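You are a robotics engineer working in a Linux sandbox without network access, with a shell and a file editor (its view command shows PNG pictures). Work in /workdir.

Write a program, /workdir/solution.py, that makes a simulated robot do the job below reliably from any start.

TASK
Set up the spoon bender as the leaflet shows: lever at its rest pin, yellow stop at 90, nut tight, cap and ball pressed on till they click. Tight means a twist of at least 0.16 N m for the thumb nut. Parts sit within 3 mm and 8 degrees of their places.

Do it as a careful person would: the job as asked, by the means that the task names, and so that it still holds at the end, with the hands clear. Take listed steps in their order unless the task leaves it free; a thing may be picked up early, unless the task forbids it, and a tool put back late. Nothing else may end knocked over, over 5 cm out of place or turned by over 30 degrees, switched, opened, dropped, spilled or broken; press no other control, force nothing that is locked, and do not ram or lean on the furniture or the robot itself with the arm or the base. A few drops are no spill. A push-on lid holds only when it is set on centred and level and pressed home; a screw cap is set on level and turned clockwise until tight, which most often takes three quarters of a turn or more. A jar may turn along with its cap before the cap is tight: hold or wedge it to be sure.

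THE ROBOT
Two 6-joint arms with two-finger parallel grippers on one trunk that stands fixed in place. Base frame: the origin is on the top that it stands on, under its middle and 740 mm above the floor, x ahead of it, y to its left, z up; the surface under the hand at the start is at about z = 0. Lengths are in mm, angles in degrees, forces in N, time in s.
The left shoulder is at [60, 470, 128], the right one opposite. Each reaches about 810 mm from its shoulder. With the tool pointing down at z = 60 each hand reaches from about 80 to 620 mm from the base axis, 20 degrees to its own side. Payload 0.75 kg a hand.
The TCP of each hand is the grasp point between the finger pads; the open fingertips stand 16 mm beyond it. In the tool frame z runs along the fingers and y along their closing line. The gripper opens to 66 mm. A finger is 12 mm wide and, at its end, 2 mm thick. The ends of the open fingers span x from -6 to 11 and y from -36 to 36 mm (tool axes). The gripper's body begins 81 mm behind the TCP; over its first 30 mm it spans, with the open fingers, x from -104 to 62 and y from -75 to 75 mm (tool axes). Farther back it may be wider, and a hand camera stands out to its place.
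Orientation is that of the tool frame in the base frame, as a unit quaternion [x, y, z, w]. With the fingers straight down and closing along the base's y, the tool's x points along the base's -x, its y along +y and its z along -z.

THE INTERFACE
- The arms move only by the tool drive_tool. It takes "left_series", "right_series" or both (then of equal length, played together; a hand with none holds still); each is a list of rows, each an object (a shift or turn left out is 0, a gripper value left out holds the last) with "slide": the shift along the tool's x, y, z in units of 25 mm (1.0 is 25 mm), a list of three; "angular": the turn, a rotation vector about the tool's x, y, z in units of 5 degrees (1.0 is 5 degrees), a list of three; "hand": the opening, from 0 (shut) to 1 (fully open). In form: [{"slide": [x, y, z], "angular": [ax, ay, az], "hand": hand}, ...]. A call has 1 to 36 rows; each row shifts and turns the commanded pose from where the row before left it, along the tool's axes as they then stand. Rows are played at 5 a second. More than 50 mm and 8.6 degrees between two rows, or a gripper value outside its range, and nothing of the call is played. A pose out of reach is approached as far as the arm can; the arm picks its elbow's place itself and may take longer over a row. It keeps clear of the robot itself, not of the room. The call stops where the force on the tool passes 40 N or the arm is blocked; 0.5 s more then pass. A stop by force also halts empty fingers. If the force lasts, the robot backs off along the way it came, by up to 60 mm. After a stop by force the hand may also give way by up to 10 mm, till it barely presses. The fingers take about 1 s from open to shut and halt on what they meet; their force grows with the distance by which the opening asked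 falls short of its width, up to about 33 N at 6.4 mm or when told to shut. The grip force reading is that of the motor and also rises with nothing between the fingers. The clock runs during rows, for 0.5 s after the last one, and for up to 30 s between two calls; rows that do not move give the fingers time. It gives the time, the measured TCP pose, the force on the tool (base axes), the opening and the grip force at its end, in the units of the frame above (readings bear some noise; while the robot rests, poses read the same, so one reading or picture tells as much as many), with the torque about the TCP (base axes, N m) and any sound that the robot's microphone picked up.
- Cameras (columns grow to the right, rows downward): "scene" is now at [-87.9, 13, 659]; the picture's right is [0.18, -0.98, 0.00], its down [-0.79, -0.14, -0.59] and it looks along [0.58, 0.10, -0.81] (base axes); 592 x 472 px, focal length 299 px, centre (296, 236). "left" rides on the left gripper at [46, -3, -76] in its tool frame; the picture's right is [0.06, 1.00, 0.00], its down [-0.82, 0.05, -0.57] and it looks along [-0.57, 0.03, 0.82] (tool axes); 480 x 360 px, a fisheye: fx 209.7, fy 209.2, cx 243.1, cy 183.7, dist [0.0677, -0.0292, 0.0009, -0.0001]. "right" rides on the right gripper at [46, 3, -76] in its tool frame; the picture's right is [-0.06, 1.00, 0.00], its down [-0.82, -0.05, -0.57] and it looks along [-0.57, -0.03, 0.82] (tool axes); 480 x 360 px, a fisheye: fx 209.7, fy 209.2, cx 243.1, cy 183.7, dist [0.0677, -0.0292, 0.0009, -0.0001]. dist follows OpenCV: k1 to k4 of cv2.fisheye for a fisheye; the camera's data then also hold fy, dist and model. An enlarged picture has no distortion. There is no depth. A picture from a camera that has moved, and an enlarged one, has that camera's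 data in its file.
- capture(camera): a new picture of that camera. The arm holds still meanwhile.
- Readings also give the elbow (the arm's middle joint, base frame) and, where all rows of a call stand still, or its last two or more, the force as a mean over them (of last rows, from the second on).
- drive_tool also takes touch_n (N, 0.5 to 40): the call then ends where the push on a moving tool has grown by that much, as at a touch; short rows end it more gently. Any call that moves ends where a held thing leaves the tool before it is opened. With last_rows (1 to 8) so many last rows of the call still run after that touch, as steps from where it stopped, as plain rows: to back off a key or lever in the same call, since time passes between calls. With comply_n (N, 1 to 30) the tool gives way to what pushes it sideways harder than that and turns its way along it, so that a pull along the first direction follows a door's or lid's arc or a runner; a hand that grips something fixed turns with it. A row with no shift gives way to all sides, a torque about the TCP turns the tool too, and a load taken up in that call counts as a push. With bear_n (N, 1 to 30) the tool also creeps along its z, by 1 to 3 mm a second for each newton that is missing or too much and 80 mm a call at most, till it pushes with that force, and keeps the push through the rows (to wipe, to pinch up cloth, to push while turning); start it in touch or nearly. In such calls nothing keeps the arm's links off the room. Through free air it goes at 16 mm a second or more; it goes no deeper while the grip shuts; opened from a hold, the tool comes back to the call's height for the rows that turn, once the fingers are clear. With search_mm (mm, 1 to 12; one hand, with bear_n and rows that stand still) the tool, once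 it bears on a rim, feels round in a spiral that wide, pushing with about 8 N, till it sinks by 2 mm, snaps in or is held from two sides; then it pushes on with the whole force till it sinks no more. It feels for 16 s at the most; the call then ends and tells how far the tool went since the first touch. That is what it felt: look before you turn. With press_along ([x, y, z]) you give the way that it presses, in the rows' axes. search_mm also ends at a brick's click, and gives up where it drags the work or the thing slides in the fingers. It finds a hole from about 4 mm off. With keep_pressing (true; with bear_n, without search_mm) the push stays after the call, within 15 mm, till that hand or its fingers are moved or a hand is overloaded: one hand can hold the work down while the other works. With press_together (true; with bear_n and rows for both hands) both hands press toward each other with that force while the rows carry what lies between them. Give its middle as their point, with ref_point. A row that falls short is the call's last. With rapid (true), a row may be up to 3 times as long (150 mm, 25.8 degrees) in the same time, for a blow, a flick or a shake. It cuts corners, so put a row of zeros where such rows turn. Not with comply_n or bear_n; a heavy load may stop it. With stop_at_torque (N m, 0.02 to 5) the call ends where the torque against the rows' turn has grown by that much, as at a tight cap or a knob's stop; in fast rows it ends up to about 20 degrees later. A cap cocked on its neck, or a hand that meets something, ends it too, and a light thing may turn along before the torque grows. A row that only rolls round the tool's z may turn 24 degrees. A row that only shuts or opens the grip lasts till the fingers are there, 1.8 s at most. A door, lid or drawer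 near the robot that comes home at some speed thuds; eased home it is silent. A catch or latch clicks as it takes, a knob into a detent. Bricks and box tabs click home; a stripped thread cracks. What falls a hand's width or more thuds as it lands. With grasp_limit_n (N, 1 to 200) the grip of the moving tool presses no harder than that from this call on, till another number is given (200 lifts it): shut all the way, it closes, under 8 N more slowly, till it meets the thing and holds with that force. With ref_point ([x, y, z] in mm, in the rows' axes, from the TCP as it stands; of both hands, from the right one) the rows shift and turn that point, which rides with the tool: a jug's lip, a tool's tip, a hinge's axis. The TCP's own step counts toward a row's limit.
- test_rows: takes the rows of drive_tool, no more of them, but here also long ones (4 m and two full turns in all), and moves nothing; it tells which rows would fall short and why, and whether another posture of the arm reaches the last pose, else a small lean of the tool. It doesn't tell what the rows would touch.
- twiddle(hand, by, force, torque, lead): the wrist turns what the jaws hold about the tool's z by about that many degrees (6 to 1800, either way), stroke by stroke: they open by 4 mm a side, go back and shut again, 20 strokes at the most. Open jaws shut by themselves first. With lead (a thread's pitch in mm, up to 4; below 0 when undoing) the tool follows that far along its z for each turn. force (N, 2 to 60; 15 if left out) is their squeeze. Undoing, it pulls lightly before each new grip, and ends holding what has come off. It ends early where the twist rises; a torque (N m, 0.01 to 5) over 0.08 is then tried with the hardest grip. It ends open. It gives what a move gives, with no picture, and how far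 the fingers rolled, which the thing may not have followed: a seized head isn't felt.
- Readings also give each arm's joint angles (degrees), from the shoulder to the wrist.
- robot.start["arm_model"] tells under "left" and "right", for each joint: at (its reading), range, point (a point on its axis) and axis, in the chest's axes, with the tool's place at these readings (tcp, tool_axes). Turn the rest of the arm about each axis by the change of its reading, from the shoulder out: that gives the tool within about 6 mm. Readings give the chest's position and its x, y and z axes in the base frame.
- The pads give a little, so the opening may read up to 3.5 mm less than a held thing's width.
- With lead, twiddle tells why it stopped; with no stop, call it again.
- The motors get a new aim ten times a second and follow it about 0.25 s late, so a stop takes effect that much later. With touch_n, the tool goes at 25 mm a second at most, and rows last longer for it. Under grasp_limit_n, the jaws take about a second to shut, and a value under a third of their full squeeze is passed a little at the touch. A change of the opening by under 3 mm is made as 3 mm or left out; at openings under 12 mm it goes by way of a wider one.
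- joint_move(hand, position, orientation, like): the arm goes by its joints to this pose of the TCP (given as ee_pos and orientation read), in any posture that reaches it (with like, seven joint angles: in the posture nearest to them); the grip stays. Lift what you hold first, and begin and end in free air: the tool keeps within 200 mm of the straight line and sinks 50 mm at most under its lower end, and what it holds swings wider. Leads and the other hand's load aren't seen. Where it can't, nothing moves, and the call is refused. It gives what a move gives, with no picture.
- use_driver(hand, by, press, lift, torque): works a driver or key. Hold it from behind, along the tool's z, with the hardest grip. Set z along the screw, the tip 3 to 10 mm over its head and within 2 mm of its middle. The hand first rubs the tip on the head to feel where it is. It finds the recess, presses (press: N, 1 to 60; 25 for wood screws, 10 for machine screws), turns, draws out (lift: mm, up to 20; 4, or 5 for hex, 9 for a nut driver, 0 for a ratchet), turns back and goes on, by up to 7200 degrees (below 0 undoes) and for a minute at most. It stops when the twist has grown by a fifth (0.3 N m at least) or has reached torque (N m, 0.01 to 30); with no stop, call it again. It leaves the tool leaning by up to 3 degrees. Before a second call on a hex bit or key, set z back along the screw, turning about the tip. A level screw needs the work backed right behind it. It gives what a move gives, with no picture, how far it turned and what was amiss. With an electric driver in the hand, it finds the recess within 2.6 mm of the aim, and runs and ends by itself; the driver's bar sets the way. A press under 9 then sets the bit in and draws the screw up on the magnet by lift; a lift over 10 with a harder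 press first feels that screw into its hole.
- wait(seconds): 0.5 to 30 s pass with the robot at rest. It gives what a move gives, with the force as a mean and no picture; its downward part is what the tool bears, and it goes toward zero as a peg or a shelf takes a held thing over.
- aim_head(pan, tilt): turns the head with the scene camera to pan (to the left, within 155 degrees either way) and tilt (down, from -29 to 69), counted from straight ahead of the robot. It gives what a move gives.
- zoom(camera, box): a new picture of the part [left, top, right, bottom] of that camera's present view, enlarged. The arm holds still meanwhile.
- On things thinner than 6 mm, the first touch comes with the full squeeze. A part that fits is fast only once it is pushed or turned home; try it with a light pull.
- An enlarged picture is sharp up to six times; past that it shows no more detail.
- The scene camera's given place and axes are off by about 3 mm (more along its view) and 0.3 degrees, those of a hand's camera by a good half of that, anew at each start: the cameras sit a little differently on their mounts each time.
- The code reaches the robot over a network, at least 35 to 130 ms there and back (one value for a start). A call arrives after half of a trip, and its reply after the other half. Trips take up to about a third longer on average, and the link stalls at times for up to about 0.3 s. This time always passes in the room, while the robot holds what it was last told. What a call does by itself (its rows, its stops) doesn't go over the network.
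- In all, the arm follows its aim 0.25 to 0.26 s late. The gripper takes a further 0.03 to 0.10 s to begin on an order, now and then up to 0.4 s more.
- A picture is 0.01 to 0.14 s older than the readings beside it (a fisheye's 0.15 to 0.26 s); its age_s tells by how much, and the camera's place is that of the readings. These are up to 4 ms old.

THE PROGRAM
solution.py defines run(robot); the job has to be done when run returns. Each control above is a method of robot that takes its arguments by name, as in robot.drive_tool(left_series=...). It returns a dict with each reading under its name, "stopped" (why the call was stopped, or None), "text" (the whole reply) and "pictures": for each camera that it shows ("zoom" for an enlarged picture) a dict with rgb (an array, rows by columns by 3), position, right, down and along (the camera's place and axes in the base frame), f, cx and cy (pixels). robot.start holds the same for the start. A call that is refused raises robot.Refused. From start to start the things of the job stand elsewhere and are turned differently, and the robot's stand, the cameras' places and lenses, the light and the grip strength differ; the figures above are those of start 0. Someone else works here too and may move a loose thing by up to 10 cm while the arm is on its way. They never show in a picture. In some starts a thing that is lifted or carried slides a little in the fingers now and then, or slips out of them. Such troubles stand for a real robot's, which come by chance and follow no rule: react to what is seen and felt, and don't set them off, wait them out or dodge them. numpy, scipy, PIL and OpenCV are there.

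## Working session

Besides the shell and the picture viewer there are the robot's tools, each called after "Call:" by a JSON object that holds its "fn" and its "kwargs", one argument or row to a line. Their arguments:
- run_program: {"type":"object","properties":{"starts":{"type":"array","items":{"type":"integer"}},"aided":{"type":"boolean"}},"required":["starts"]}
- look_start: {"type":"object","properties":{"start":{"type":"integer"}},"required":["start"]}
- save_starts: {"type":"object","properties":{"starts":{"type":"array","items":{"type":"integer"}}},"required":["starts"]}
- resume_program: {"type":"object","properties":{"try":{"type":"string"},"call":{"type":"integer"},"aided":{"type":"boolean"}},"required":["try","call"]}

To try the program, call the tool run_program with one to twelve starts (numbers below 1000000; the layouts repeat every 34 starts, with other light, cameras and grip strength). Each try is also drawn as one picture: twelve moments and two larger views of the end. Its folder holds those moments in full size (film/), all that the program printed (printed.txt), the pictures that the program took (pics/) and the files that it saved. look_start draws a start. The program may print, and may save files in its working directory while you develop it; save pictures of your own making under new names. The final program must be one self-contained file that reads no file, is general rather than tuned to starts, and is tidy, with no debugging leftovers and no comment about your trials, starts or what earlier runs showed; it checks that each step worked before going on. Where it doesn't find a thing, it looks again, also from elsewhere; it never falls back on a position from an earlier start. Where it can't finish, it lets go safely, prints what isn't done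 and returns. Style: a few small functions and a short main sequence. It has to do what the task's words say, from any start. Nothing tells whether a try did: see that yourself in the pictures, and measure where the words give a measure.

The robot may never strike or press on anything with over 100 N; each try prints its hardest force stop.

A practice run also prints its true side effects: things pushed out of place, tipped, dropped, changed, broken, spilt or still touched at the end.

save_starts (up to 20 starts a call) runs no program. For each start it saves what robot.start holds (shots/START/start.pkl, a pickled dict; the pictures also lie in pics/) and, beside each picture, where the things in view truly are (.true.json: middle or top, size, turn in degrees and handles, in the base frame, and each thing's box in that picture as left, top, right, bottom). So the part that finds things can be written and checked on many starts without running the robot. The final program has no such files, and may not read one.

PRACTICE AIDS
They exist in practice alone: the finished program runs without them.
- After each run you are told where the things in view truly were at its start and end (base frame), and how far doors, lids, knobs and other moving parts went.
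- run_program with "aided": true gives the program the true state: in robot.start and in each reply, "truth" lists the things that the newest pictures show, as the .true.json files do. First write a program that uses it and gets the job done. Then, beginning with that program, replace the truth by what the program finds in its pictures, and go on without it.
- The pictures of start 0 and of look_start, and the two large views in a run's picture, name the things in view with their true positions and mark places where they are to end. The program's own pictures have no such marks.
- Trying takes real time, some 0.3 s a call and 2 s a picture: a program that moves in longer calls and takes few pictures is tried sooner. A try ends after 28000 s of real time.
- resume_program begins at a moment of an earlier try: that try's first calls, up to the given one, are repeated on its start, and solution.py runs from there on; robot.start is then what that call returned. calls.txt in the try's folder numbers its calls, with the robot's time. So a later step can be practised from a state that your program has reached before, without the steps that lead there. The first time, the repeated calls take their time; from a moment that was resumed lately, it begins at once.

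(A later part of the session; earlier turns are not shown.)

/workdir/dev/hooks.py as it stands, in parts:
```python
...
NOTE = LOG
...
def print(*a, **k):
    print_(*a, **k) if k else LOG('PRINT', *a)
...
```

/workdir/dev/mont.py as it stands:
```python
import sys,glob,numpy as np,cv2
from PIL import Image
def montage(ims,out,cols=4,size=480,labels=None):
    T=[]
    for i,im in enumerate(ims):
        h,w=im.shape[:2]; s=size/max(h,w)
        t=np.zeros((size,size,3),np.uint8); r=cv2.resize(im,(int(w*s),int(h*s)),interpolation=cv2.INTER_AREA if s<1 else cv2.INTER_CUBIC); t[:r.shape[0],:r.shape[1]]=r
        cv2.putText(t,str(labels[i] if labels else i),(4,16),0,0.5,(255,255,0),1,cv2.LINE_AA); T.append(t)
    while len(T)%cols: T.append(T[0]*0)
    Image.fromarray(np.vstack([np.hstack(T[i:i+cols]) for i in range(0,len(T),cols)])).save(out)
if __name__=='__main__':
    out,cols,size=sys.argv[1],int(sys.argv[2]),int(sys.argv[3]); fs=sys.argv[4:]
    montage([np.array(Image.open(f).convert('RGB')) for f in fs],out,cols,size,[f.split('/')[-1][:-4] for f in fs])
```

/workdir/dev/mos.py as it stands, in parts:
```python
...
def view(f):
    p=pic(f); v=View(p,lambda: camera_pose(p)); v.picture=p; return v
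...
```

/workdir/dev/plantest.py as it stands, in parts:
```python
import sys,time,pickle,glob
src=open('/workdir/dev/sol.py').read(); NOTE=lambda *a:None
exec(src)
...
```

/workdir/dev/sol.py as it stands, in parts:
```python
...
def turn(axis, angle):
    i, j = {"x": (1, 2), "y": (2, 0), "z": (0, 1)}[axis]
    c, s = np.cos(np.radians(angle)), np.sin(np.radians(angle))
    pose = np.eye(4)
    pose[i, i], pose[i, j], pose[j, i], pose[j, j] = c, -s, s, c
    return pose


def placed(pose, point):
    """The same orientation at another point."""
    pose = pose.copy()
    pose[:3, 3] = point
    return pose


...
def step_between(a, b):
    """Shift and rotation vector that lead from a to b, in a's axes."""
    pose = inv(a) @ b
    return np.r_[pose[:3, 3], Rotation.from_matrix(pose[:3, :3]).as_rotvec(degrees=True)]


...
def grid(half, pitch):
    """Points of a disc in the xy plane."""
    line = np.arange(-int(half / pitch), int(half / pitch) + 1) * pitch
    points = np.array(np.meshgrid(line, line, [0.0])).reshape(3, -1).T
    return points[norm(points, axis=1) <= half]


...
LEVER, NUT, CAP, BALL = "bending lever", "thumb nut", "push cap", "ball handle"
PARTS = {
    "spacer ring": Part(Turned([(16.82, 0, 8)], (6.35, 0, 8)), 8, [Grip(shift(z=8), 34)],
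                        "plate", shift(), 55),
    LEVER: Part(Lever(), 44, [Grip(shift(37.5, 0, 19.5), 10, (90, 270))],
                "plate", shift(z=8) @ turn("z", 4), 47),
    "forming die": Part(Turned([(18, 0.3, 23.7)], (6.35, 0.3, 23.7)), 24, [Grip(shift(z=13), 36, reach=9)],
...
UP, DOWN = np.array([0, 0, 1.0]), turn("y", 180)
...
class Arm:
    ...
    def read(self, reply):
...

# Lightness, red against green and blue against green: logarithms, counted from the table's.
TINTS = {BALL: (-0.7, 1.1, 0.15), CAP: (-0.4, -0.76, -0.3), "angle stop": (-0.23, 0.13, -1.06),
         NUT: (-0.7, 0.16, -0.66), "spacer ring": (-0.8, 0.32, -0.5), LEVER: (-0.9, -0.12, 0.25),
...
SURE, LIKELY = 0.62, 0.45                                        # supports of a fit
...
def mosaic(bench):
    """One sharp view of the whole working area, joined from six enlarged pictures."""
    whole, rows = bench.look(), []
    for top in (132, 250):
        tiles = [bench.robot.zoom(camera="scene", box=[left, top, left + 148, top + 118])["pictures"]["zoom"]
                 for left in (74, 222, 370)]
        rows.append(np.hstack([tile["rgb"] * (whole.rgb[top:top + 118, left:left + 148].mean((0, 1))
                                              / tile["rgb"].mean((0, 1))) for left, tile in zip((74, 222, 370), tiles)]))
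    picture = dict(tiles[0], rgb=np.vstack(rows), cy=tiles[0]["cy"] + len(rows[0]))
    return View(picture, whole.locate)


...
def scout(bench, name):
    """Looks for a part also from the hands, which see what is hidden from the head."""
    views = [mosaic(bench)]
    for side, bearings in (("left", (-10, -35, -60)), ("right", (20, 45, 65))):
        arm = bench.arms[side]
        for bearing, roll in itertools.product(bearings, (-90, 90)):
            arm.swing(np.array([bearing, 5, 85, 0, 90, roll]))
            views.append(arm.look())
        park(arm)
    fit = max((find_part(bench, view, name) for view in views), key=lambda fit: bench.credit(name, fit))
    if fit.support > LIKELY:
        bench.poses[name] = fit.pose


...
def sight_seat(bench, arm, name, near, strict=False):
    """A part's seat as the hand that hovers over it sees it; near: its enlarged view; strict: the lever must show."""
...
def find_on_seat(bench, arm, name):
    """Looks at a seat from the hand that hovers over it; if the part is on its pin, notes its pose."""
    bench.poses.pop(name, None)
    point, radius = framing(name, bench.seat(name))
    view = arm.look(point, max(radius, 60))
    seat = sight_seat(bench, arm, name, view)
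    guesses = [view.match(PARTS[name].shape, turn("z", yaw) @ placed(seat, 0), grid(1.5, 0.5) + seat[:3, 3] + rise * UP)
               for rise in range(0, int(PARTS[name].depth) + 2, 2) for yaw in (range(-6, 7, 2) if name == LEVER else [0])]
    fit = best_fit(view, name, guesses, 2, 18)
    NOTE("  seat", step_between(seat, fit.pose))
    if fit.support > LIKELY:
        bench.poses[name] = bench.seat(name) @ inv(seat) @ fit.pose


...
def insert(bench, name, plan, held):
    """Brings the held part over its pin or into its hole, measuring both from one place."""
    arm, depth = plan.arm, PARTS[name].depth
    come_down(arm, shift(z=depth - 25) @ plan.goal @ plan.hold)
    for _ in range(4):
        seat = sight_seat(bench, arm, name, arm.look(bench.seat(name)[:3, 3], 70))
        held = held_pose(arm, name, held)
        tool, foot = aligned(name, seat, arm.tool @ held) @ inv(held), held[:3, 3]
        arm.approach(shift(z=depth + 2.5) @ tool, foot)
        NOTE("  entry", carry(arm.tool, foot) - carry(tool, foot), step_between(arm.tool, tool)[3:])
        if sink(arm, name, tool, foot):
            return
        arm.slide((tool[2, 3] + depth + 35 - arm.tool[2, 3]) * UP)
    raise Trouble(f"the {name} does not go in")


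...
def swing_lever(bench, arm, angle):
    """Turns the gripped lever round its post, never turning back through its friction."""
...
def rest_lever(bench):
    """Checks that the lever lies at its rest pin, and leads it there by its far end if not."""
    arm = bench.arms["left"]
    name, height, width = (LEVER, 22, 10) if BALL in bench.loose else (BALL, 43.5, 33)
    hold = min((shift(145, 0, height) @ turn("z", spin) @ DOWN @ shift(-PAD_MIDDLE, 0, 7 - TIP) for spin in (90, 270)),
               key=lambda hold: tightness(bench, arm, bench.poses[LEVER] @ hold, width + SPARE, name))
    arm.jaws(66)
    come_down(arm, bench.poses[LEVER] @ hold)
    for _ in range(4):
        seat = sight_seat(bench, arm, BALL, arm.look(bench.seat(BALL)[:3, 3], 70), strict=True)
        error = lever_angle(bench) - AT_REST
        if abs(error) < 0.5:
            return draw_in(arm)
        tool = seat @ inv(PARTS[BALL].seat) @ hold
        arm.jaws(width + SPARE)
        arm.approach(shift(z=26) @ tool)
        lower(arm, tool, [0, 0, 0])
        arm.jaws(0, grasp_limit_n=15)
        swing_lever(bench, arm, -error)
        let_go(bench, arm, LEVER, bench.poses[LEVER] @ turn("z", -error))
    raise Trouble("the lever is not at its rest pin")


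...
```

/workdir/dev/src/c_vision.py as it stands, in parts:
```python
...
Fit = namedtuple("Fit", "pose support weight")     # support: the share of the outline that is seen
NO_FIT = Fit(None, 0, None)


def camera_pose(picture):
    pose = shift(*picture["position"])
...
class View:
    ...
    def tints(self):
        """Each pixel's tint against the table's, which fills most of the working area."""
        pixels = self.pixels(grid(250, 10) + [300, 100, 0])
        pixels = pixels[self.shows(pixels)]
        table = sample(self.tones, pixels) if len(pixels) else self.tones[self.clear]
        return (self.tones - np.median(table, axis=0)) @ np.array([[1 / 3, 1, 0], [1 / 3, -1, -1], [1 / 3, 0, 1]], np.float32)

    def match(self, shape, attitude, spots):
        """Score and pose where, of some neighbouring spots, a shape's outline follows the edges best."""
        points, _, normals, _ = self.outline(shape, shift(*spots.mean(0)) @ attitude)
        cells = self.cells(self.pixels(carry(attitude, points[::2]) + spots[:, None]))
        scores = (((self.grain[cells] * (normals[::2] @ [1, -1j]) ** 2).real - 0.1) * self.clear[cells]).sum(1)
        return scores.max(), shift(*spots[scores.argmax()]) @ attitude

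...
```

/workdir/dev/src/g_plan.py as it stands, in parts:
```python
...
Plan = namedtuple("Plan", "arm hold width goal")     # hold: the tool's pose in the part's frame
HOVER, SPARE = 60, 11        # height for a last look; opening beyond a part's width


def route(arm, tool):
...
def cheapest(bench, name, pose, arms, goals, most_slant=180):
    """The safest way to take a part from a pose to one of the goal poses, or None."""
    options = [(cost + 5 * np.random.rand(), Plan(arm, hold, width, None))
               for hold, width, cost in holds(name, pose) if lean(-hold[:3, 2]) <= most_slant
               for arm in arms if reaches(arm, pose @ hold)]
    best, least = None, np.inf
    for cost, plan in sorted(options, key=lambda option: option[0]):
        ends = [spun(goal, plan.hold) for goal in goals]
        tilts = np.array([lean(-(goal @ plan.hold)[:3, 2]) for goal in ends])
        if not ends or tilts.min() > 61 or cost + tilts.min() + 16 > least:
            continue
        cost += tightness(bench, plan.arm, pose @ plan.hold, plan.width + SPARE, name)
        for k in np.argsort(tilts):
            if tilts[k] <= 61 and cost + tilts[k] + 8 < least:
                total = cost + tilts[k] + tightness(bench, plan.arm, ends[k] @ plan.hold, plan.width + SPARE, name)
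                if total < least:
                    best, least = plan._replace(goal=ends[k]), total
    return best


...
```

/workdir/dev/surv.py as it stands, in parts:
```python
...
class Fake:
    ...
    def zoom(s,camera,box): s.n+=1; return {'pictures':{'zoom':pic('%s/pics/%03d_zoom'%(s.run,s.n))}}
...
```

View /workdir/view/m.png

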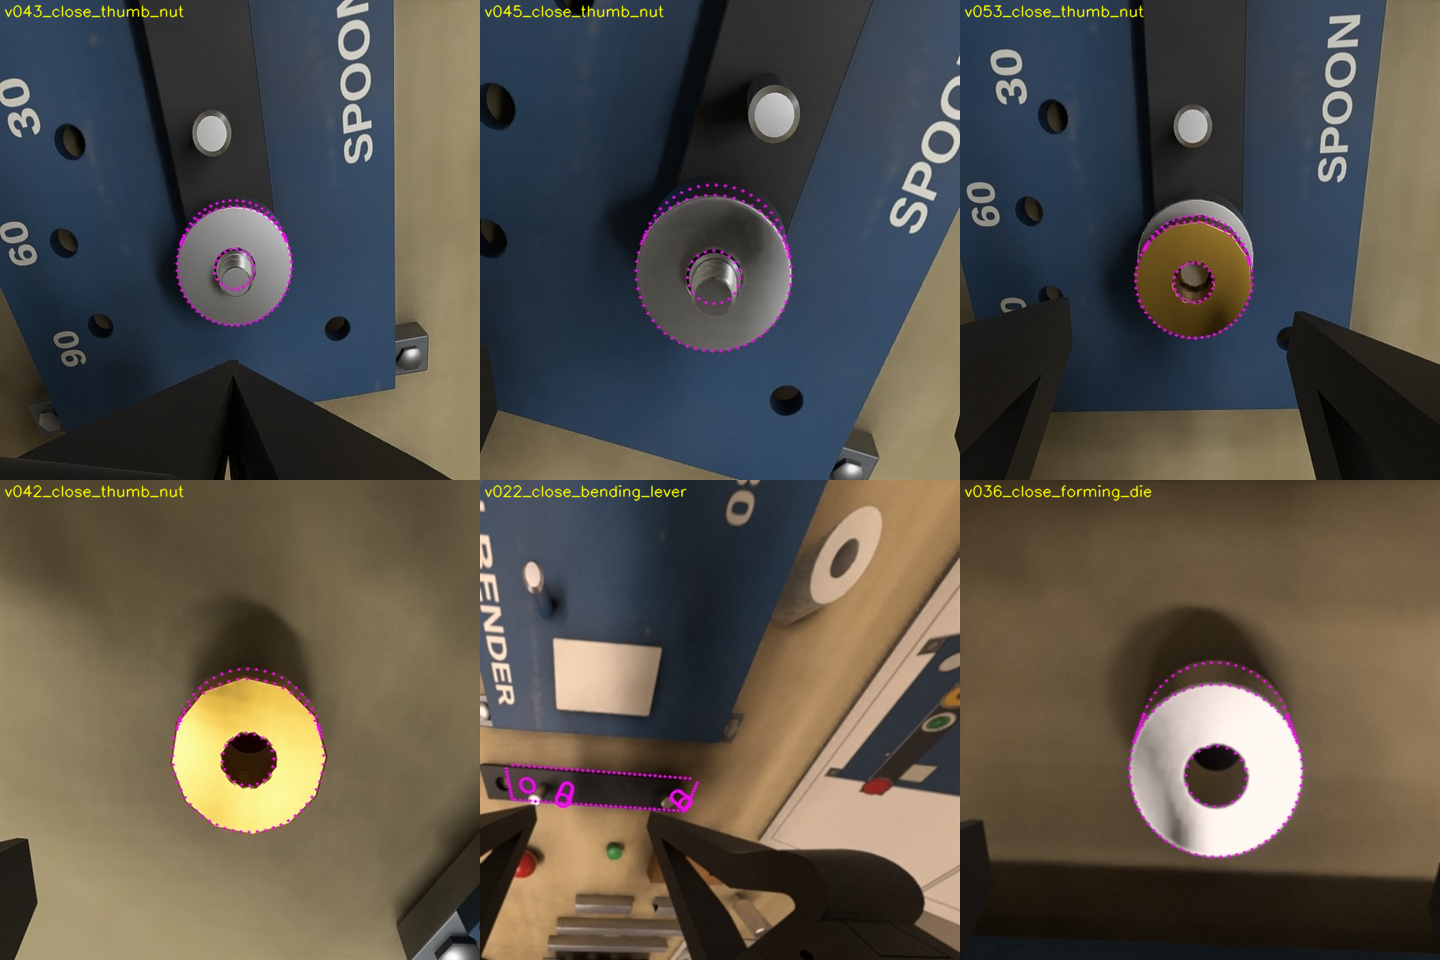

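```bash
cd /workdir; python3 - <<'E'
import glob,re,numpy as np
rows=[]
for f in sorted(glob.glob('runs/02[6-9]_*/log.txt')+glob.glob('runs/03*/log.txt')):
    L=open(f).read().split('\n'); cur=''
    for i,l in enumerate(L):
        if l.startswith('=='): cur=l
        if l.startswith('  seat') and L[i-1].strip().startswith('close'):
            n=np.array(re.findall(r'-?\d+\.?\d*',l),float); sup=float(L[i-1].split()[-1])
            if sup>0.45: rows.append((np.hypot(*n[:2]).round(1),n[2],sup,f.split('/')[1],cur[3:20]))
rows.sort(reverse=True); print(len(rows))
for r in rows[:16]: print(*r)
E
python3 -m pyflakes --version; python3 -m pycodestyle --version
```

```text
336
5.5 -2.79 0.73 030_start1 thumb nut 1 t 606
5.5 -3.1 0.7 034_start70 thumb nut 1 t 368
4.8 -3.62 0.73 030_start3 thumb nut 1 t 717
2.5 2.91 0.9 030_start0 angle stop 3 t 17
1.5 4.27 0.76 030_start0 angle stop 1 t 15
1.5 1.73 0.84 031_start36 ball handle 0 t 7
1.4 0.43 0.9 031_start36 ball handle 0 t 7
1.1 2.58 0.88 030_start1 angle stop 1 t 17
1.1 0.01 0.87 028_start18 tall stop 0 t 950
1.1 -0.11 0.87 034_start80 ball handle 0 t 7
1.0 3.24 0.96 031_start36 angle stop 0 t 10
1.0 2.09 0.92 028_start16 angle stop 0 t 82
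1.0 1.4 0.72 031_start38 roller 0 t 544.0
1.0 1.29 0.83 026_start12 roller 0 t 580.4
1.0 0.94 0.89 034_start40 push cap 0 t 676.
0.9 15.87 0.5 028_start19 roller 0 t 608.8
python3.13: No module named pyflakes
python3.13: No module named pycodestyle
```

```bash
cd /workdir; python3 - <<'E'
import sys; sys.path.insert(0,'dev'); from ed import *
sub('f_find.py','''    if fit.support > LIKELY:
        bench.poses[name] = bench.seat(name) @ inv(seat) @ fit.pose''','''    if fit.support > LIKELY and norm(step_between(seat, fit.pose)[:2]) < 3.5:
        bench.poses[name] = bench.seat(name) @ inv(seat) @ fit.pose''')
sub('i_job.py','''    for _ in range(4):
        seat = sight_seat(bench, arm, BALL''','''    for slack in (0.15, 0.35, 0.55, 0.75, 0.95):
        seat = sight_seat(bench, arm, BALL''')
sub('i_job.py','swing_lever(bench, arm, -error)','swing_lever(bench, arm, -error - np.sign(error) * slack)')
sub('c_vision.py','''        return (self.tones - np.median(table, axis=0)) @ np.array([[1 / 3, 1, 0], [1 / 3, -1, -1], [1 / 3, 0, 1]], np.float32)
''','''        return (self.tones - np.median(table, axis=0)) @ TINT_AXES
''')
sub('c_vision.py','''NO_FIT = Fit(None, 0, None)
''','''NO_FIT = Fit(None, 0, None)
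# A tint is lightness, red against green and blue against green, all as logarithms.
TINT_AXES = np.array([[1 / 3, 1, 0], [1 / 3, -1, -1], [1 / 3, 0, 1]], np.float32)
''')
sub('f_find.py','''# Lightness, red against green and blue against green: logarithms, counted from the table's.
''','''# The parts' tints against the table's, the most telling first.
''')
sub('f_find.py','''    for top in (132, 250):
        tiles = [bench.robot.zoom(camera="scene", box=[left, top, left + 148, top + 118])["pictures"]["zoom"]
                 for left in (74, 222, 370)]
        rows.append(np.hstack([tile["rgb"] * (whole.rgb[top:top + 118, left:left + 148].mean((0, 1))
                                              / tile["rgb"].mean((0, 1))) for left, tile in zip((74, 222, 370), tiles)]))
''','''    for top in (132, 250):
        boxes = [[left, top, left + 148, top + 118] for left in (74, 222, 370)]
        tiles = [bench.robot.zoom(camera="scene", box=box)["pictures"]["zoom"] for box in boxes]
        means = [whole.rgb[y0:y1, x0:x1].mean((0, 1)) for x0, y0, x1, y1 in boxes]
        rows.append(np.hstack([tile["rgb"] * mean / tile["rgb"].mean((0, 1)) for tile, mean in zip(tiles, means)]))
''')
sub('f_find.py','''    guesses = [view.match(PARTS[name].shape, turn("z", yaw) @ placed(seat, 0), grid(1.5, 0.5) + seat[:3, 3] + rise * UP)
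               for rise in range(0, int(PARTS[name].depth) + 2, 2) for yaw in (range(-6, 7, 2) if name == LEVER else [0])]
''','''    spots, yaws = grid(1.5, 0.5) + seat[:3, 3], range(-6, 7, 2) if name == LEVER else [0]
    guesses = [view.match(PARTS[name].shape, turn("z", yaw) @ placed(seat, 0), spots + rise * UP)
               for rise in range(0, int(PARTS[name].depth) + 2, 2) for yaw in yaws]
''')
E
cat > dev/build.sh <<'E'
#!/bin/bash
# usage: build.sh [harness.py]  -> solution.py
cd /workdir; cat dev/src/*.py > dev/sol.py
if [ -n "$1" ]; then cat dev/sol.py dev/hooks.py "$1" > solution.py
else python3 -c "
import re
s=open('dev/sol.py').read()
open('solution.py','w').write(re.sub(r'(?m)^ *NOTE\(.*\n','',s).rstrip()+'\n')"
fi
python3 -m py_compile solution.py && rm -rf __pycache__
E
dev/build.sh; cat > dev/lint.py <<'E'
import ast,re,collections,builtins
s=open('/workdir/solution.py').read(); t=ast.parse(s)
for i,l in enumerate(s.split('\n'),1):
    if len(l)>120 or l!=l.rstrip(): print('long',i,len(l),l.strip()[:60])
words=collections.Counter(re.findall(r'[A-Za-z_]\w*',re.sub(r'(?s)""".*?"""|#[^\n]*','',s)))
for n in ast.walk(t):
    if isinstance(n,(ast.FunctionDef,ast.ClassDef)) and words[n.name]<2 and not n.name.startswith('__'): print('unused def',n.name)
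    if isinstance(n,ast.Attribute) and isinstance(n.ctx,ast.Store) and words[n.attr]<2: print('unused attr',n.attr)
    if isinstance(n,ast.alias) and words[(n.asname or n.name).split('.')[0]]<2: print('unused import',n.name)
    if isinstance(n,ast.FunctionDef):
        st={x.id for x in ast.walk(n) if isinstance(x,ast.Name) and isinstance(x.ctx,ast.Store)}|{a.arg for a in n.args.args}
        ld={x.id for x in ast.walk(n) if isinstance(x,ast.Name) and isinstance(x.ctx,ast.Load)}
        if st-ld-{'_','self'}: print('unused local',n.name,st-ld)
        if n.end_lineno-n.lineno>24: print('long fn',n.name,n.end_lineno-n.lineno)
for n in t.body:
    if isinstance(n,ast.Assign):
        for x in ast.walk(n):
            if isinstance(x,ast.Name) and isinstance(x.ctx,ast.Store) and words[x.id]<2: print('unused const',x.id)
known={x.id for x in ast.walk(t) if isinstance(x,ast.Name) and isinstance(x.ctx,ast.Store)}|{x.arg for x in ast.walk(t) if isinstance(x,ast.arg)}|{x.name for x in ast.walk(t) if isinstance(x,(ast.FunctionDef,ast.ClassDef,ast.ExceptHandler))}|{(x.asname or x.name) for x in ast.walk(t) if isinstance(x,ast.alias)}|set(dir(builtins))
print('undefined',{x.id for x in ast.walk(t) if isinstance(x,ast.Name)}-known, 'lines',s.count('\n'))
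E
python3 dev/lint.py; grep -n "NOTE\|SHOW\|truth\|open(" solution.py
```

```text
unused def run
undefined set() lines 1441
```

```bash
cd /workdir; python3 - <<'E'
import sys; sys.path.insert(0,'dev'); from ed import *
sub('g_plan.py','''opening beyond a part's width
''','''opening beyond a part's width
DICE = np.random.default_rng(0)                      # so that a second attempt takes another grip
''')
sub('g_plan.py','5 * np.random.rand()','5 * DICE.random()')
E
dev/build.sh; python3 dev/lint.py; cp solution.py dev/final1.py; sed -n '/planning/,/^def route/p' solution.py
```

```text
unused def run
undefined set() lines 1442
# ---------------------------------------------------------------- planning

Plan = namedtuple("Plan", "arm hold width goal")     # hold: the tool's pose in the part's frame
HOVER, SPARE = 60, 11        # height for a last look; opening beyond a part's width
DICE = np.random.default_rng(0)                      # so that a second attempt takes another grip


def route(arm, tool):
```

Call:
{"fn": "run_program", "kwargs": {
  "starts": [20,21,22,23,24,25]
}}

```text
start 20: the program ran to its end; ended at 1297 s after 834 calls; force stops 0; side effects: none; picture: runs/035_start20/film.png
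truly, at the start (base frame, mm): spacer ring middle [363.0, 316.0, 4.0], turned -125.0 degrees; bending lever middle [211.0, -79.0, 22.0], turned -21.0 degrees; forming die middle [76.0, 197.0, 12.0], turned -10.0 degrees; roller middle [187.0, 138.0, 12.0], turned -68.0 degrees; tall stop middle [568.0, -173.0, 29.0], turned 98.0 degrees; angle stop middle [374.0, -106.0, 25.0], turned -110.0 degrees; thumb nut middle [477.0, 385.0, 12.0], turned -125.0 degrees; push cap middle [192.0, -200.0, 8.0], turned 128.0 degrees; ball handle middle [135.0, 15.0, 15.0], turned -149.0 degrees; leaflet middle [574.0, -540.0, 133.0], turned -90.0 degrees; long tube middle [330.0, -340.0, 10.0], turned 0.0 degrees; long tube middle [350.0, -280.0, 10.0], turned 0.0 degrees; short tube middle [430.0, -220.0, 10.0], turned 0.0 degrees; short tube middle [310.0, -220.0, 10.0], turned 0.0 degrees; clamp bar middle [320.0, -740.0, 6.0], turned -90.0 degrees; locating stop middle [392.0, -807.0, 29.0], turned -90.0 degrees
truly, at the end (base frame, mm): spacer ring middle [275.0, 130.0, 34.0], turned 57.0 degrees; bending lever middle [274.0, 59.0, 60.0], turned -91.0 degrees; forming die middle [275.0, 130.0, 60.0], turned 135.0 degrees; roller middle [274.0, 93.0, 60.0], turned 19.0 degrees; tall stop middle [239.0, 172.0, 43.0], turned 156.0 degrees; angle stop middle [336.0, 152.0, 35.0], turned -106.0 degrees; thumb nut middle [275.0, 130.0, 85.0], turned 59.0 degrees; push cap middle [275.0, 93.0, 81.0], turned -126.0 degrees; ball handle middle [273.0, -15.0, 73.0], turned 125.0 degrees; long tube middle [330.0, -340.0, 10.0], turned 0.0 degrees; long tube middle [350.0, -280.0, 10.0], turned 0.0 degrees; short tube middle [310.0, -220.0, 10.0], turned 0.0 degrees; leaflet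 middle [574.0, -540.0, 133.0], turned -90.0 degrees; short tube middle [430.0, -220.0, 10.0], turned 0.0 degrees; clamp bar middle [320.0, -740.0, 6.0], turned -90.0 degrees; short stop rack middle [394.0, -117.0, 10.0], turned -106.0 degrees
the push cap is not where it was seen
the grip missed the push cap
The spoon bender is set up.

start 21: the program ran to its end; ended at 1056 s after 684 calls; force stops 0; side effects: none; picture: runs/035_start21/film.png
truly, at the start (base frame, mm): spacer ring middle [303.0, 311.0, 4.0], turned -115.0 degrees; bending lever middle [348.0, -48.0, 22.0], turned 2.0 degrees; forming die middle [275.0, 406.0, 12.0], turned -25.0 degrees; roller middle [193.0, 67.0, 12.0], turned -42.0 degrees; tall stop middle [532.0, -179.0, 29.0], turned -7.0 degrees; angle stop middle [339.0, -97.0, 21.0], turned 120.0 degrees; thumb nut middle [171.0, 258.0, 12.0], turned 0.0 degrees; push cap middle [271.0, -167.0, 8.0], turned -62.0 degrees; ball handle middle [177.0, -35.0, 15.0], turned -159.0 degrees; leaflet middle [574.0, -540.0, 133.0], turned -90.0 degrees; long tube middle [330.0, -340.0, 10.0], turned 0.0 degrees; long tube middle [350.0, -280.0, 10.0], turned 0.0 degrees; short tube middle [430.0, -220.0, 10.0], turned 0.0 degrees; short tube middle [310.0, -220.0, 10.0], turned 0.0 degrees; clamp bar middle [320.0, -740.0, 6.0], turned -90.0 degrees; locating stop middle [392.0, -807.0, 29.0], turned -90.0 degrees
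truly, at the end (base frame, mm): spacer ring middle [275.0, 130.0, 34.0], turned 152.0 degrees; bending lever middle [275.0, 58.0, 60.0], turned -90.0 degrees; forming die middle [275.0, 130.0, 60.0], turned 35.0 degrees; roller middle [275.0, 92.0, 60.0], turned 44.0 degrees; tall stop middle [239.0, 172.0, 43.0], turned -7.0 degrees; angle stop middle [336.0, 152.0, 35.0], turned 88.0 degrees; thumb nut middle [275.0, 130.0, 85.0], turned 38.0 degrees; push cap middle [275.0, 93.0, 81.0], turned 90.0 degrees; ball handle middle [275.0, -15.0, 73.0], turned 89.0 degrees; long tube middle [330.0, -340.0, 10.0], turned 0.0 degrees; long tube middle [350.0, -280.0, 10.0], turned 0.0 degrees; short tube middle [310.0, -220.0, 10.0], turned 0.0 degrees; leaflet middle [574.0, -540.0, 133.0], turned -90.0 degrees; short tube middle [430.0, -220.0, 10.0], turned 0.0 degrees; short stop rack middle [410.0, -140.0, 10.0], turned -90.0 degrees; clamp bar middle [320.0, -740.0, 6.0], turned -90.0 degrees
The spoon bender is set up.

start 22: the program ran to its end; ended at 1033 s after 708 calls; force stops 0; side effects: none; picture: runs/035_start22/film.png
truly, at the start (base frame, mm): spacer ring middle [219.0, 467.0, 4.0], turned 14.0 degrees; bending lever middle [295.0, -10.0, 22.0], turned -1.0 degrees; forming die middle [393.0, 401.0, 12.0], turned 77.0 degrees; roller middle [414.0, 332.0, 12.0], turned 97.0 degrees; tall stop middle [498.0, -61.0, 33.0], turned -57.0 degrees; angle stop middle [300.0, -89.0, 21.0], turned -12.0 degrees; thumb nut middle [156.0, 319.0, 12.0], turned -94.0 degrees; push cap middle [266.0, -126.0, 8.0], turned 18.0 degrees; ball handle middle [191.0, 76.0, 15.0], turned -162.0 degrees; leaflet middle [624.0, -490.0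, 133.0], turned -90.0 degrees; long tube middle [380.0, -290.0, 10.0], turned 0.0 degrees; clamp bar middle [370.0, -690.0, 6.0], turned -90.0 degrees; long tube middle [400.0, -230.0, 10.0], turned 0.0 degrees; locating stop middle [442.0, -757.0, 29.0], turned -90.0 degrees; locating stop middle [498.0, -757.0, 29.0], turned -90.0 degrees; short tube middle [360.0, -170.0, 10.0], turned 0.0 degrees
truly, at the end (base frame, mm): spacer ring middle [325.0, 180.0, 34.0], turned -74.0 degrees; bending lever middle [325.0, 108.0, 60.0], turned -90.0 degrees; forming die middle [325.0, 180.0, 60.0], turned -70.0 degrees; roller middle [325.0, 143.0, 60.0], turned -79.0 degrees; tall stop middle [289.0, 222.0, 43.0], turned -58.0 degrees; angle stop middle [386.0, 202.0, 35.0], turned -71.0 degrees; thumb nut middle [325.0, 180.0, 85.0], turned -84.0 degrees; push cap middle [325.0, 143.0, 81.0], turned -161.0 degrees; ball handle middle [325.0, 35.0, 73.0], turned 52.0 degrees; long tube middle [380.0, -290.0, 10.0], turned 0.0 degrees; long tube middle [400.0, -230.0, 10.0], turned 0.0 degrees; clamp bar middle [370.0, -690.0, 6.0], turned -90.0 degrees; short tube middle [360.0, -170.0, 10.0], turned 0.0 degrees; leaflet middle [624.0, -490.0, 133.0], turned -90.0 degrees; short tube middle [480.0, -170.0, 10.0], turned 0.0 degrees; leaflet middle [618.0, 207.0, 133.0], turned -88.0 degrees
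The spoon bender is set up.

start 23: the program ran to its end; ended at 1397 s after 831 calls; force stops 0; side effects: none; picture: runs/035_start23/film.png
truly, at the start (base frame, mm): spacer ring middle [393.0, 224.0, 4.0], turned -165.0 degrees; bending lever middle [261.0, -101.0, 22.0], turned -31.0 degrees; forming die middle [265.0, 404.0, 12.0], turned 21.0 degrees; roller middle [367.0, 341.0, 12.0], turned -130.0 degrees; tall stop middle [394.0, -86.0, 29.0], turned 156.0 degrees; angle stop middle [441.0, -154.0, 25.0], turned -90.0 degrees; thumb nut middle [256.0, 310.0, 12.0], turned 142.0 degrees; push cap middle [141.0, -154.0, 8.0], turned 59.0 degrees; ball handle middle [154.0, 102.0, 15.0], turned -77.0 degrees; leaflet middle [574.0, -540.0, 133.0], turned -90.0 degrees; long tube middle [330.0, -340.0, 10.0], turned 0.0 degrees; long tube middle [350.0, -280.0, 10.0], turned 0.0 degrees; short tube middle [430.0, -220.0, 10.0], turned 0.0 degrees; short tube middle [310.0, -220.0, 10.0], turned 0.0 degrees; clamp bar middle [320.0, -740.0, 6.0], turned -90.0 degrees; leaflet middle [555.0, 113.0, 133.0], turned -90.0 degrees
truly, at the end (base frame, mm): spacer ring middle [275.0, 130.0, 34.0], turned -15.0 degrees; bending lever middle [274.0, 58.0, 60.0], turned -91.0 degrees; forming die middle [275.0, 130.0, 60.0], turned 110.0 degrees; roller middle [274.0, 93.0, 60.0], turned 107.0 degrees; tall stop middle [239.0, 172.0, 43.0], turned 126.0 degrees; angle stop middle [336.0, 152.0, 35.0], turned -30.0 degrees; thumb nut middle [275.0, 130.0, 85.0], turned 85.0 degrees; push cap middle [274.0, 93.0, 81.0], turned -107.0 degrees; ball handle middle [273.0, -15.0, 73.0], turned 91.0 degrees; long tube middle [330.0,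 -340.0, 10.0], turned 0.0 degrees; long tube middle [350.0, -280.0, 10.0], turned 0.0 degrees; short tube middle [310.0, -220.0, 10.0], turned 0.0 degrees; leaflet middle [574.0, -540.0, 133.0], turned -90.0 degrees; short tube middle [430.0, -220.0, 10.0], turned 0.0 degrees; clamp bar middle [320.0, -740.0, 6.0], turned -90.0 degrees; short stop rack middle [462.0, -156.0, 10.0], turned -88.0 degrees
the part slipped out of the fingers
the push cap is not fast on its seat
The spoon bender is set up.

start 24: the program ran to its end; ended at 2489 s after 1202 calls; force stops 0; side effects: none; picture: runs/035_start24/film.png
truly, at the start (base frame, mm): spacer ring middle [372.0, 490.0, 4.0], turned 83.0 degrees; bending lever middle [181.0, -32.0, 22.0], turned 18.0 degrees; forming die middle [252.0, 427.0, 12.0], turned 179.0 degrees; roller middle [310.0, 370.0, 12.0], turned 121.0 degrees; tall stop middle [342.0, -53.0, 12.0], turned -1.0 degrees; angle stop middle [320.0, -119.0, 25.0], turned -93.0 degrees; thumb nut middle [404.0, 391.0, 12.0], turned 8.0 degrees; push cap middle [189.0, -134.0, 8.0], turned 54.0 degrees; ball handle middle [417.0, 99.0, 15.0], turned 60.0 degrees; leaflet middle [574.0, -490.0, 133.0], turned -90.0 degrees; long tube middle [330.0, -290.0, 10.0], turned 0.0 degrees; clamp bar middle [320.0, -690.0, 6.0], turned -90.0 degrees; long tube middle [350.0, -230.0, 10.0], turned 0.0 degrees; locating stop middle [392.0, -757.0, 29.0], turned -90.0 degrees; locating stop middle [448.0, -757.0, 29.0], turned -90.0 degrees; short tube middle [430.0, -170.0, 10.0], turned 0.0 degrees
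truly, at the end (base frame, mm): spacer ring middle [275.0, 180.0, 34.0], turned 25.0 degrees; bending lever middle [275.0, 108.0, 60.0], turned -90.0 degrees; forming die middle [275.0, 180.0, 60.0], turned 90.0 degrees; roller middle [275.0, 142.0, 60.0], turned -146.0 degrees; tall stop middle [180.0, -47.0, 12.0], turned -90.0 degrees; angle stop middle [336.0, 202.0, 35.0], turned 117.0 degrees; thumb nut middle [275.0, 180.0, 85.0], turned 13.0 degrees; push cap middle [275.0, 143.0, 81.0], turned -39.0 degrees; ball handle middle [275.0, 35.0, 73.0], turned 133.0 degrees; long tube middle [330.0, -290.0, 10.0], turned 0.0 degrees; leaflet middle [574.0, -490.0, 133.0], turned -90.0 degrees; long tube middle [350.0, -230.0, 10.0], turned 0.0 degrees; clamp bar middle [320.0, -690.0, 6.0], turned -90.0 degrees; short tube middle [310.0, -170.0, 10.0], turned 0.0 degrees; short tube middle [430.0, -170.0, 10.0], turned 0.0 degrees; leaflet middle [569.0, 185.0, 133.0], turned -88.0 degrees
the grip missed the spacer ring
the tall stop is not where it was seen
the tall stop is not where it was seen
the tall stop is not where it was seen
the tall stop is not where it was seen
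the tall stop is not where it was seen
the tall stop is not where it was seen
the tall stop is not where it was seen
the tall stop is not where it was seen
the tall stop is not where it was seen
the tall stop is not where it was seen
Not done: tall stop

start 25: the program ran to its end; ended at 1112 s after 710 calls; force stops 0; side effects: none; picture: runs/035_start25/film.png
truly, at the start (base frame, mm): spacer ring middle [172.0, 239.0, 4.0], turned -164.0 degrees; bending lever middle [325.0, -68.0, 22.0], turned 1.0 degrees; forming die middle [372.0, 289.0, 12.0], turned -117.0 degrees; roller middle [397.0, 433.0, 12.0], turned -116.0 degrees; tall stop middle [457.0, -156.0, 33.0], turned -93.0 degrees; angle stop middle [342.0, -169.0, 21.0], turned -128.0 degrees; thumb nut middle [300.0, 288.0, 12.0], turned 92.0 degrees; push cap middle [73.0, -39.0, 8.0], turned -97.0 degrees; ball handle middle [106.0, 92.0, 15.0], turned 129.0 degrees; leaflet middle [574.0, -540.0, 133.0], turned -90.0 degrees; long tube middle [330.0, -340.0, 10.0], turned 0.0 degrees; long tube middle [350.0, -280.0, 10.0], turned 0.0 degrees; short tube middle [430.0, -220.0, 10.0], turned 0.0 degrees; short tube middle [310.0, -220.0, 10.0], turned 0.0 degrees; clamp bar middle [320.0, -740.0, 6.0], turned -90.0 degrees; short stop rack middle [432.0, -155.0, 10.0], turned -93.0 degrees
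truly, at the end (base frame, mm): spacer ring middle [275.0, 130.0, 34.0], turned 76.0 degrees; bending lever middle [275.0, 58.0, 60.0], turned -90.0 degrees; forming die middle [275.0, 130.0, 60.0], turned -75.0 degrees; roller middle [275.0, 93.0, 60.0], turned 14.0 degrees; tall stop middle [239.0, 172.0, 43.0], turned -34.0 degrees; angle stop middle [336.0, 152.0, 35.0], turned 54.0 degrees; thumb nut middle [275.0, 130.0, 85.0], turned -6.0 degrees; push cap middle [275.0, 93.0, 81.0], turned 55.0 degrees; ball handle middle [275.0, -15.0, 73.0], turned 68.0 degrees; long tube middle [330.0, -340.0, 10.0], turned 0.0 degrees; long tube middle [350.0, -280.0, 10.0], turned 0.0 degrees; short tube middle [310.0, -220.0, 10.0], turned 0.0 degrees; leaflet middle [574.0, -540.0, 133.0], turned -90.0 degrees; short tube middle [430.0, -220.0, 10.0], turned 0.0 degrees; clamp bar middle [320.0, -740.0, 6.0], turned -90.0 degrees; short stop rack middle [428.0, -157.0, 10.0], turned -95.0 degrees
the bending lever is not where it should be in the hand
the part slipped out of the fingers
The spoon bender is set up.
```

```bash
cd /workdir; for r in runs/035_*; do echo "## $r"; cat $r/printed.txt; done; ls runs/035_start20 | head -20
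```

```text
## runs/035_start20
the push cap is not where it was seen
the grip missed the push cap
The spoon bender is set up.
## runs/035_start21
The spoon bender is set up.
## runs/035_start22
The spoon bender is set up.
## runs/035_start23
the part slipped out of the fingers
the push cap is not fast on its seat
The spoon bender is set up.
## runs/035_start24
the grip missed the spacer ring
the tall stop is not where it was seen
the tall stop is not where it was seen
the tall stop is not where it was seen
the tall stop is not where it was seen
the tall stop is not where it was seen
the tall stop is not where it was seen
the tall stop is not where it was seen
the tall stop is not where it was seen
the tall stop is not where it was seen
the tall stop is not where it was seen
Not done: tall stop
## runs/035_start25
the bending lever is not where it should be in the hand
the part slipped out of the fingers
The spoon bender is set up.
calls.txt
film
film.png
pics
printed.txt
solution.py
```

View /workdir/runs/035_start24/film.png

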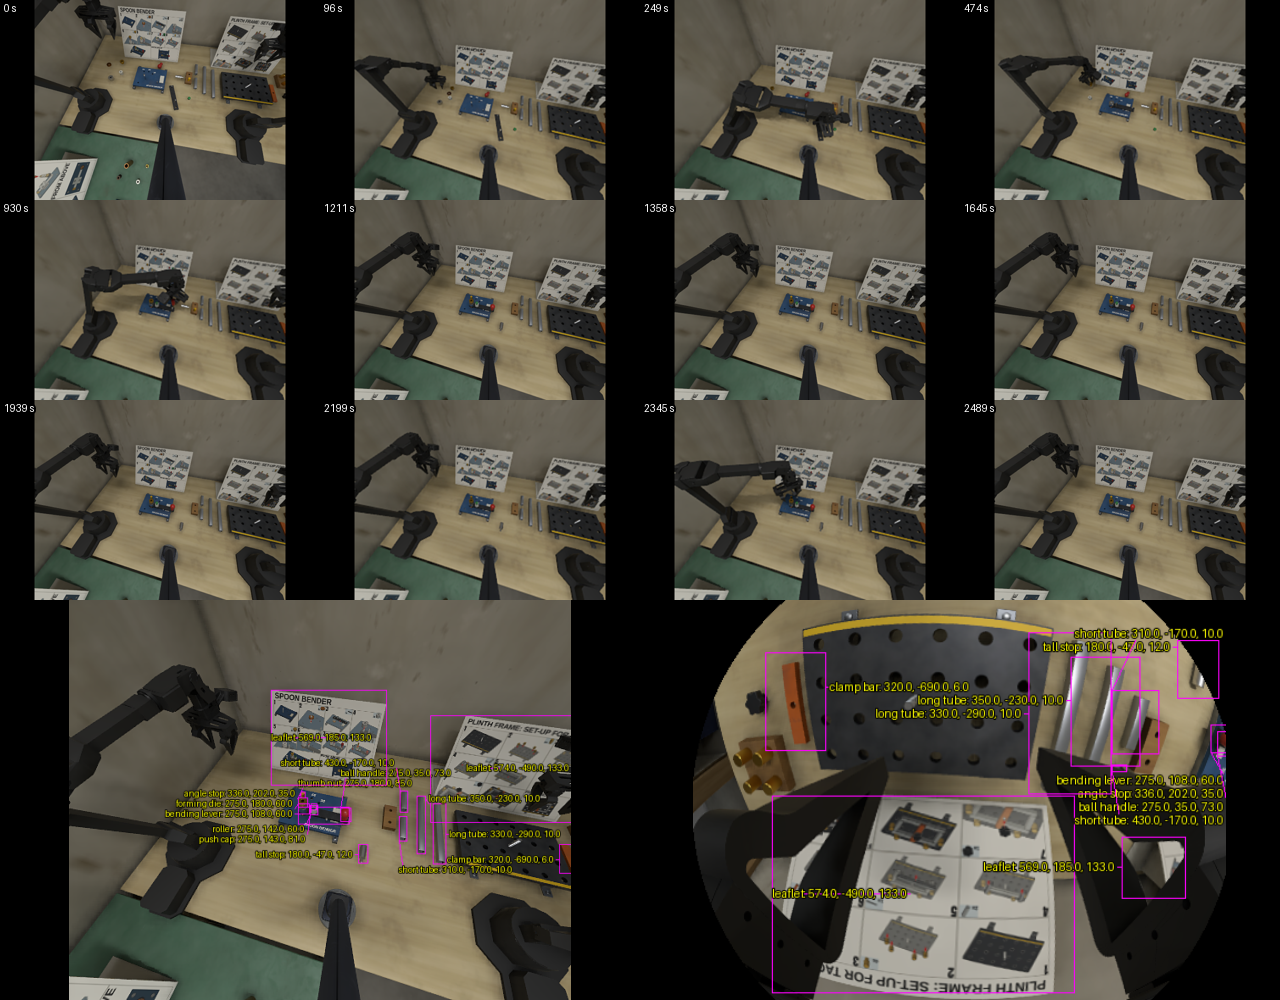

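```bash
cd /workdir; grep -n "zoom\|capture" runs/035_start24/calls.txt | awk -F: '{print $2 $3 $4}' | cut -c1-90 | sed -n '95,175p'; ls runs/035_start24/pics | wc -l
```

```text
598 946.7 s zoom
599 946.8 s zoom
612 962.6 s zoom
613 962.7 s zoom
618 975.6 s zoom
619 975.7 s zoom
644 1003.5 s zoom
645 1003.7 s zoom
650 1016.0 s zoom
664 1032.7 s zoom
667 1038.6 s zoom
684 1073.4 s zoom
698 1090.9 s zoom
703 1104.2 s zoom
704 1104.3 s zoom
705 1104.5 s zoom
721 1121.3 s zoom
722 1121.5 s zoom
727 1142.7 s zoom
741 1160.4 s zoom
745 1170.5 s zoom
761 1192.7 s zoom
765 1206.1 s zoom
766 1206.2 s zoom
769 1211.3 s capture
770 1211.4 s zoom
771 1211.6 s zoom
772 1211.7 s zoom
773 1211.8 s zoom
774 1212.0 s zoom
775 1212.1 s zoom
776 1221.1 s capture
777 1221.2 s zoom
778 1221.4 s zoom
779 1221.5 s zoom
780 1221.7 s zoom
781 1221.8 s zoom
782 1221.9 s zoom
784 1225.6 s zoom
786 1231.8 s zoom
788 1237.3 s zoom
790 1243.4 s zoom
792 1249.0 s zoom
794 1255.1 s zoom
797 1264.1 s zoom
799 1270.2 s zoom
801 1277.2 s zoom
803 1283.4 s zoom
805 1290.1 s zoom
807 1296.3 s zoom
811 1338.3 s zoom
814 1347.8 s capture
815 1347.9 s zoom
816 1348.0 s zoom
817 1348.2 s zoom
818 1348.3 s zoom
819 1348.5 s zoom
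820 1348.6 s zoom
821 1358.1 s capture
822 1358.2 s zoom
823 1358.3 s zoom
824 1358.5 s zoom
825 1358.7 s zoom
826 1358.8 s zoom
827 1358.9 s zoom
829 1362.6 s zoom
831 1368.8 s zoom
833 1374.3 s zoom
835 1380.4 s zoom
837 1386.0 s zoom
839 1392.1 s zoom
842 1401.4 s zoom
844 1407.5 s zoom
846 1414.5 s zoom
848 1420.6 s zoom
850 1427.4 s zoom
852 1433.5 s zoom
856 1473.7 s zoom
860 1486.9 s zoom
861 1487.0 s zoom
864 1492.2 s capture
748
```

```bash
cd /workdir; ls runs/035_start24/pics | grep -v json | awk -F_ '$1>=720 && $1<=860' | tr '\n' ' '; sed -n '725,770p' runs/035_start24/calls.txt | cut -c1-120 | head -5
```

```text
731_zoom.png 746_zoom.png 751_zoom.png 752_zoom.png 753_zoom.png 769_zoom.png 770_zoom.png 775_zoom.png 790_zoom.png 794_zoom.png 810_zoom.png 814_zoom.png 815_zoom.png 819_scene.png 820_zoom.png 821_zoom.png 822_zoom.png 823_zoom.png 824_zoom.png 825_zoom.png 826_scene.png 827_zoom.png 828_zoom.png 829_zoom.png 830_zoom.png 831_zoom.png 832_zoom.png 834_zoom.png 836_zoom.png 838_zoom.png 840_zoom.png 842_zoom.png 844_zoom.png 847_zoom.png 849_zoom.png 851_zoom.png 853_zoom.png 856_zoom.png 858_zoom.png 725 1136.9 s drive_tool
726 1142.5 s drive_tool
727 1142.7 s zoom
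728 1146.6 s drive_tool
729 1147.6 s drive_tool
```

```bash
cd /workdir; P=runs/035_start24/pics; python3 dev/mont.py view/m.png 4 360 $P/775_zoom.png $P/790_zoom.png $P/794_zoom.png $P/810_zoom.png $P/819_scene.png $P/824_zoom.png $P/831_zoom.png $P/851_zoom.png $P/853_zoom.png $P/856_zoom.png $P/858_zoom.png $P/862_zoom.png; ls $P | grep -v json | awk -F_ '$1>=858 && $1<=880' | tr '\n' ' '
```

```text
858_zoom.png 862_zoom.png 865_scene.png 866_zoom.png 867_zoom.png 868_zoom.png 869_zoom.png 870_zoom.png 871_zoom.png 872_scene.png 873_zoom.png 874_zoom.png 875_zoom.png 876_zoom.png 877_zoom.png 878_zoom.png 880_zoom.png 
```

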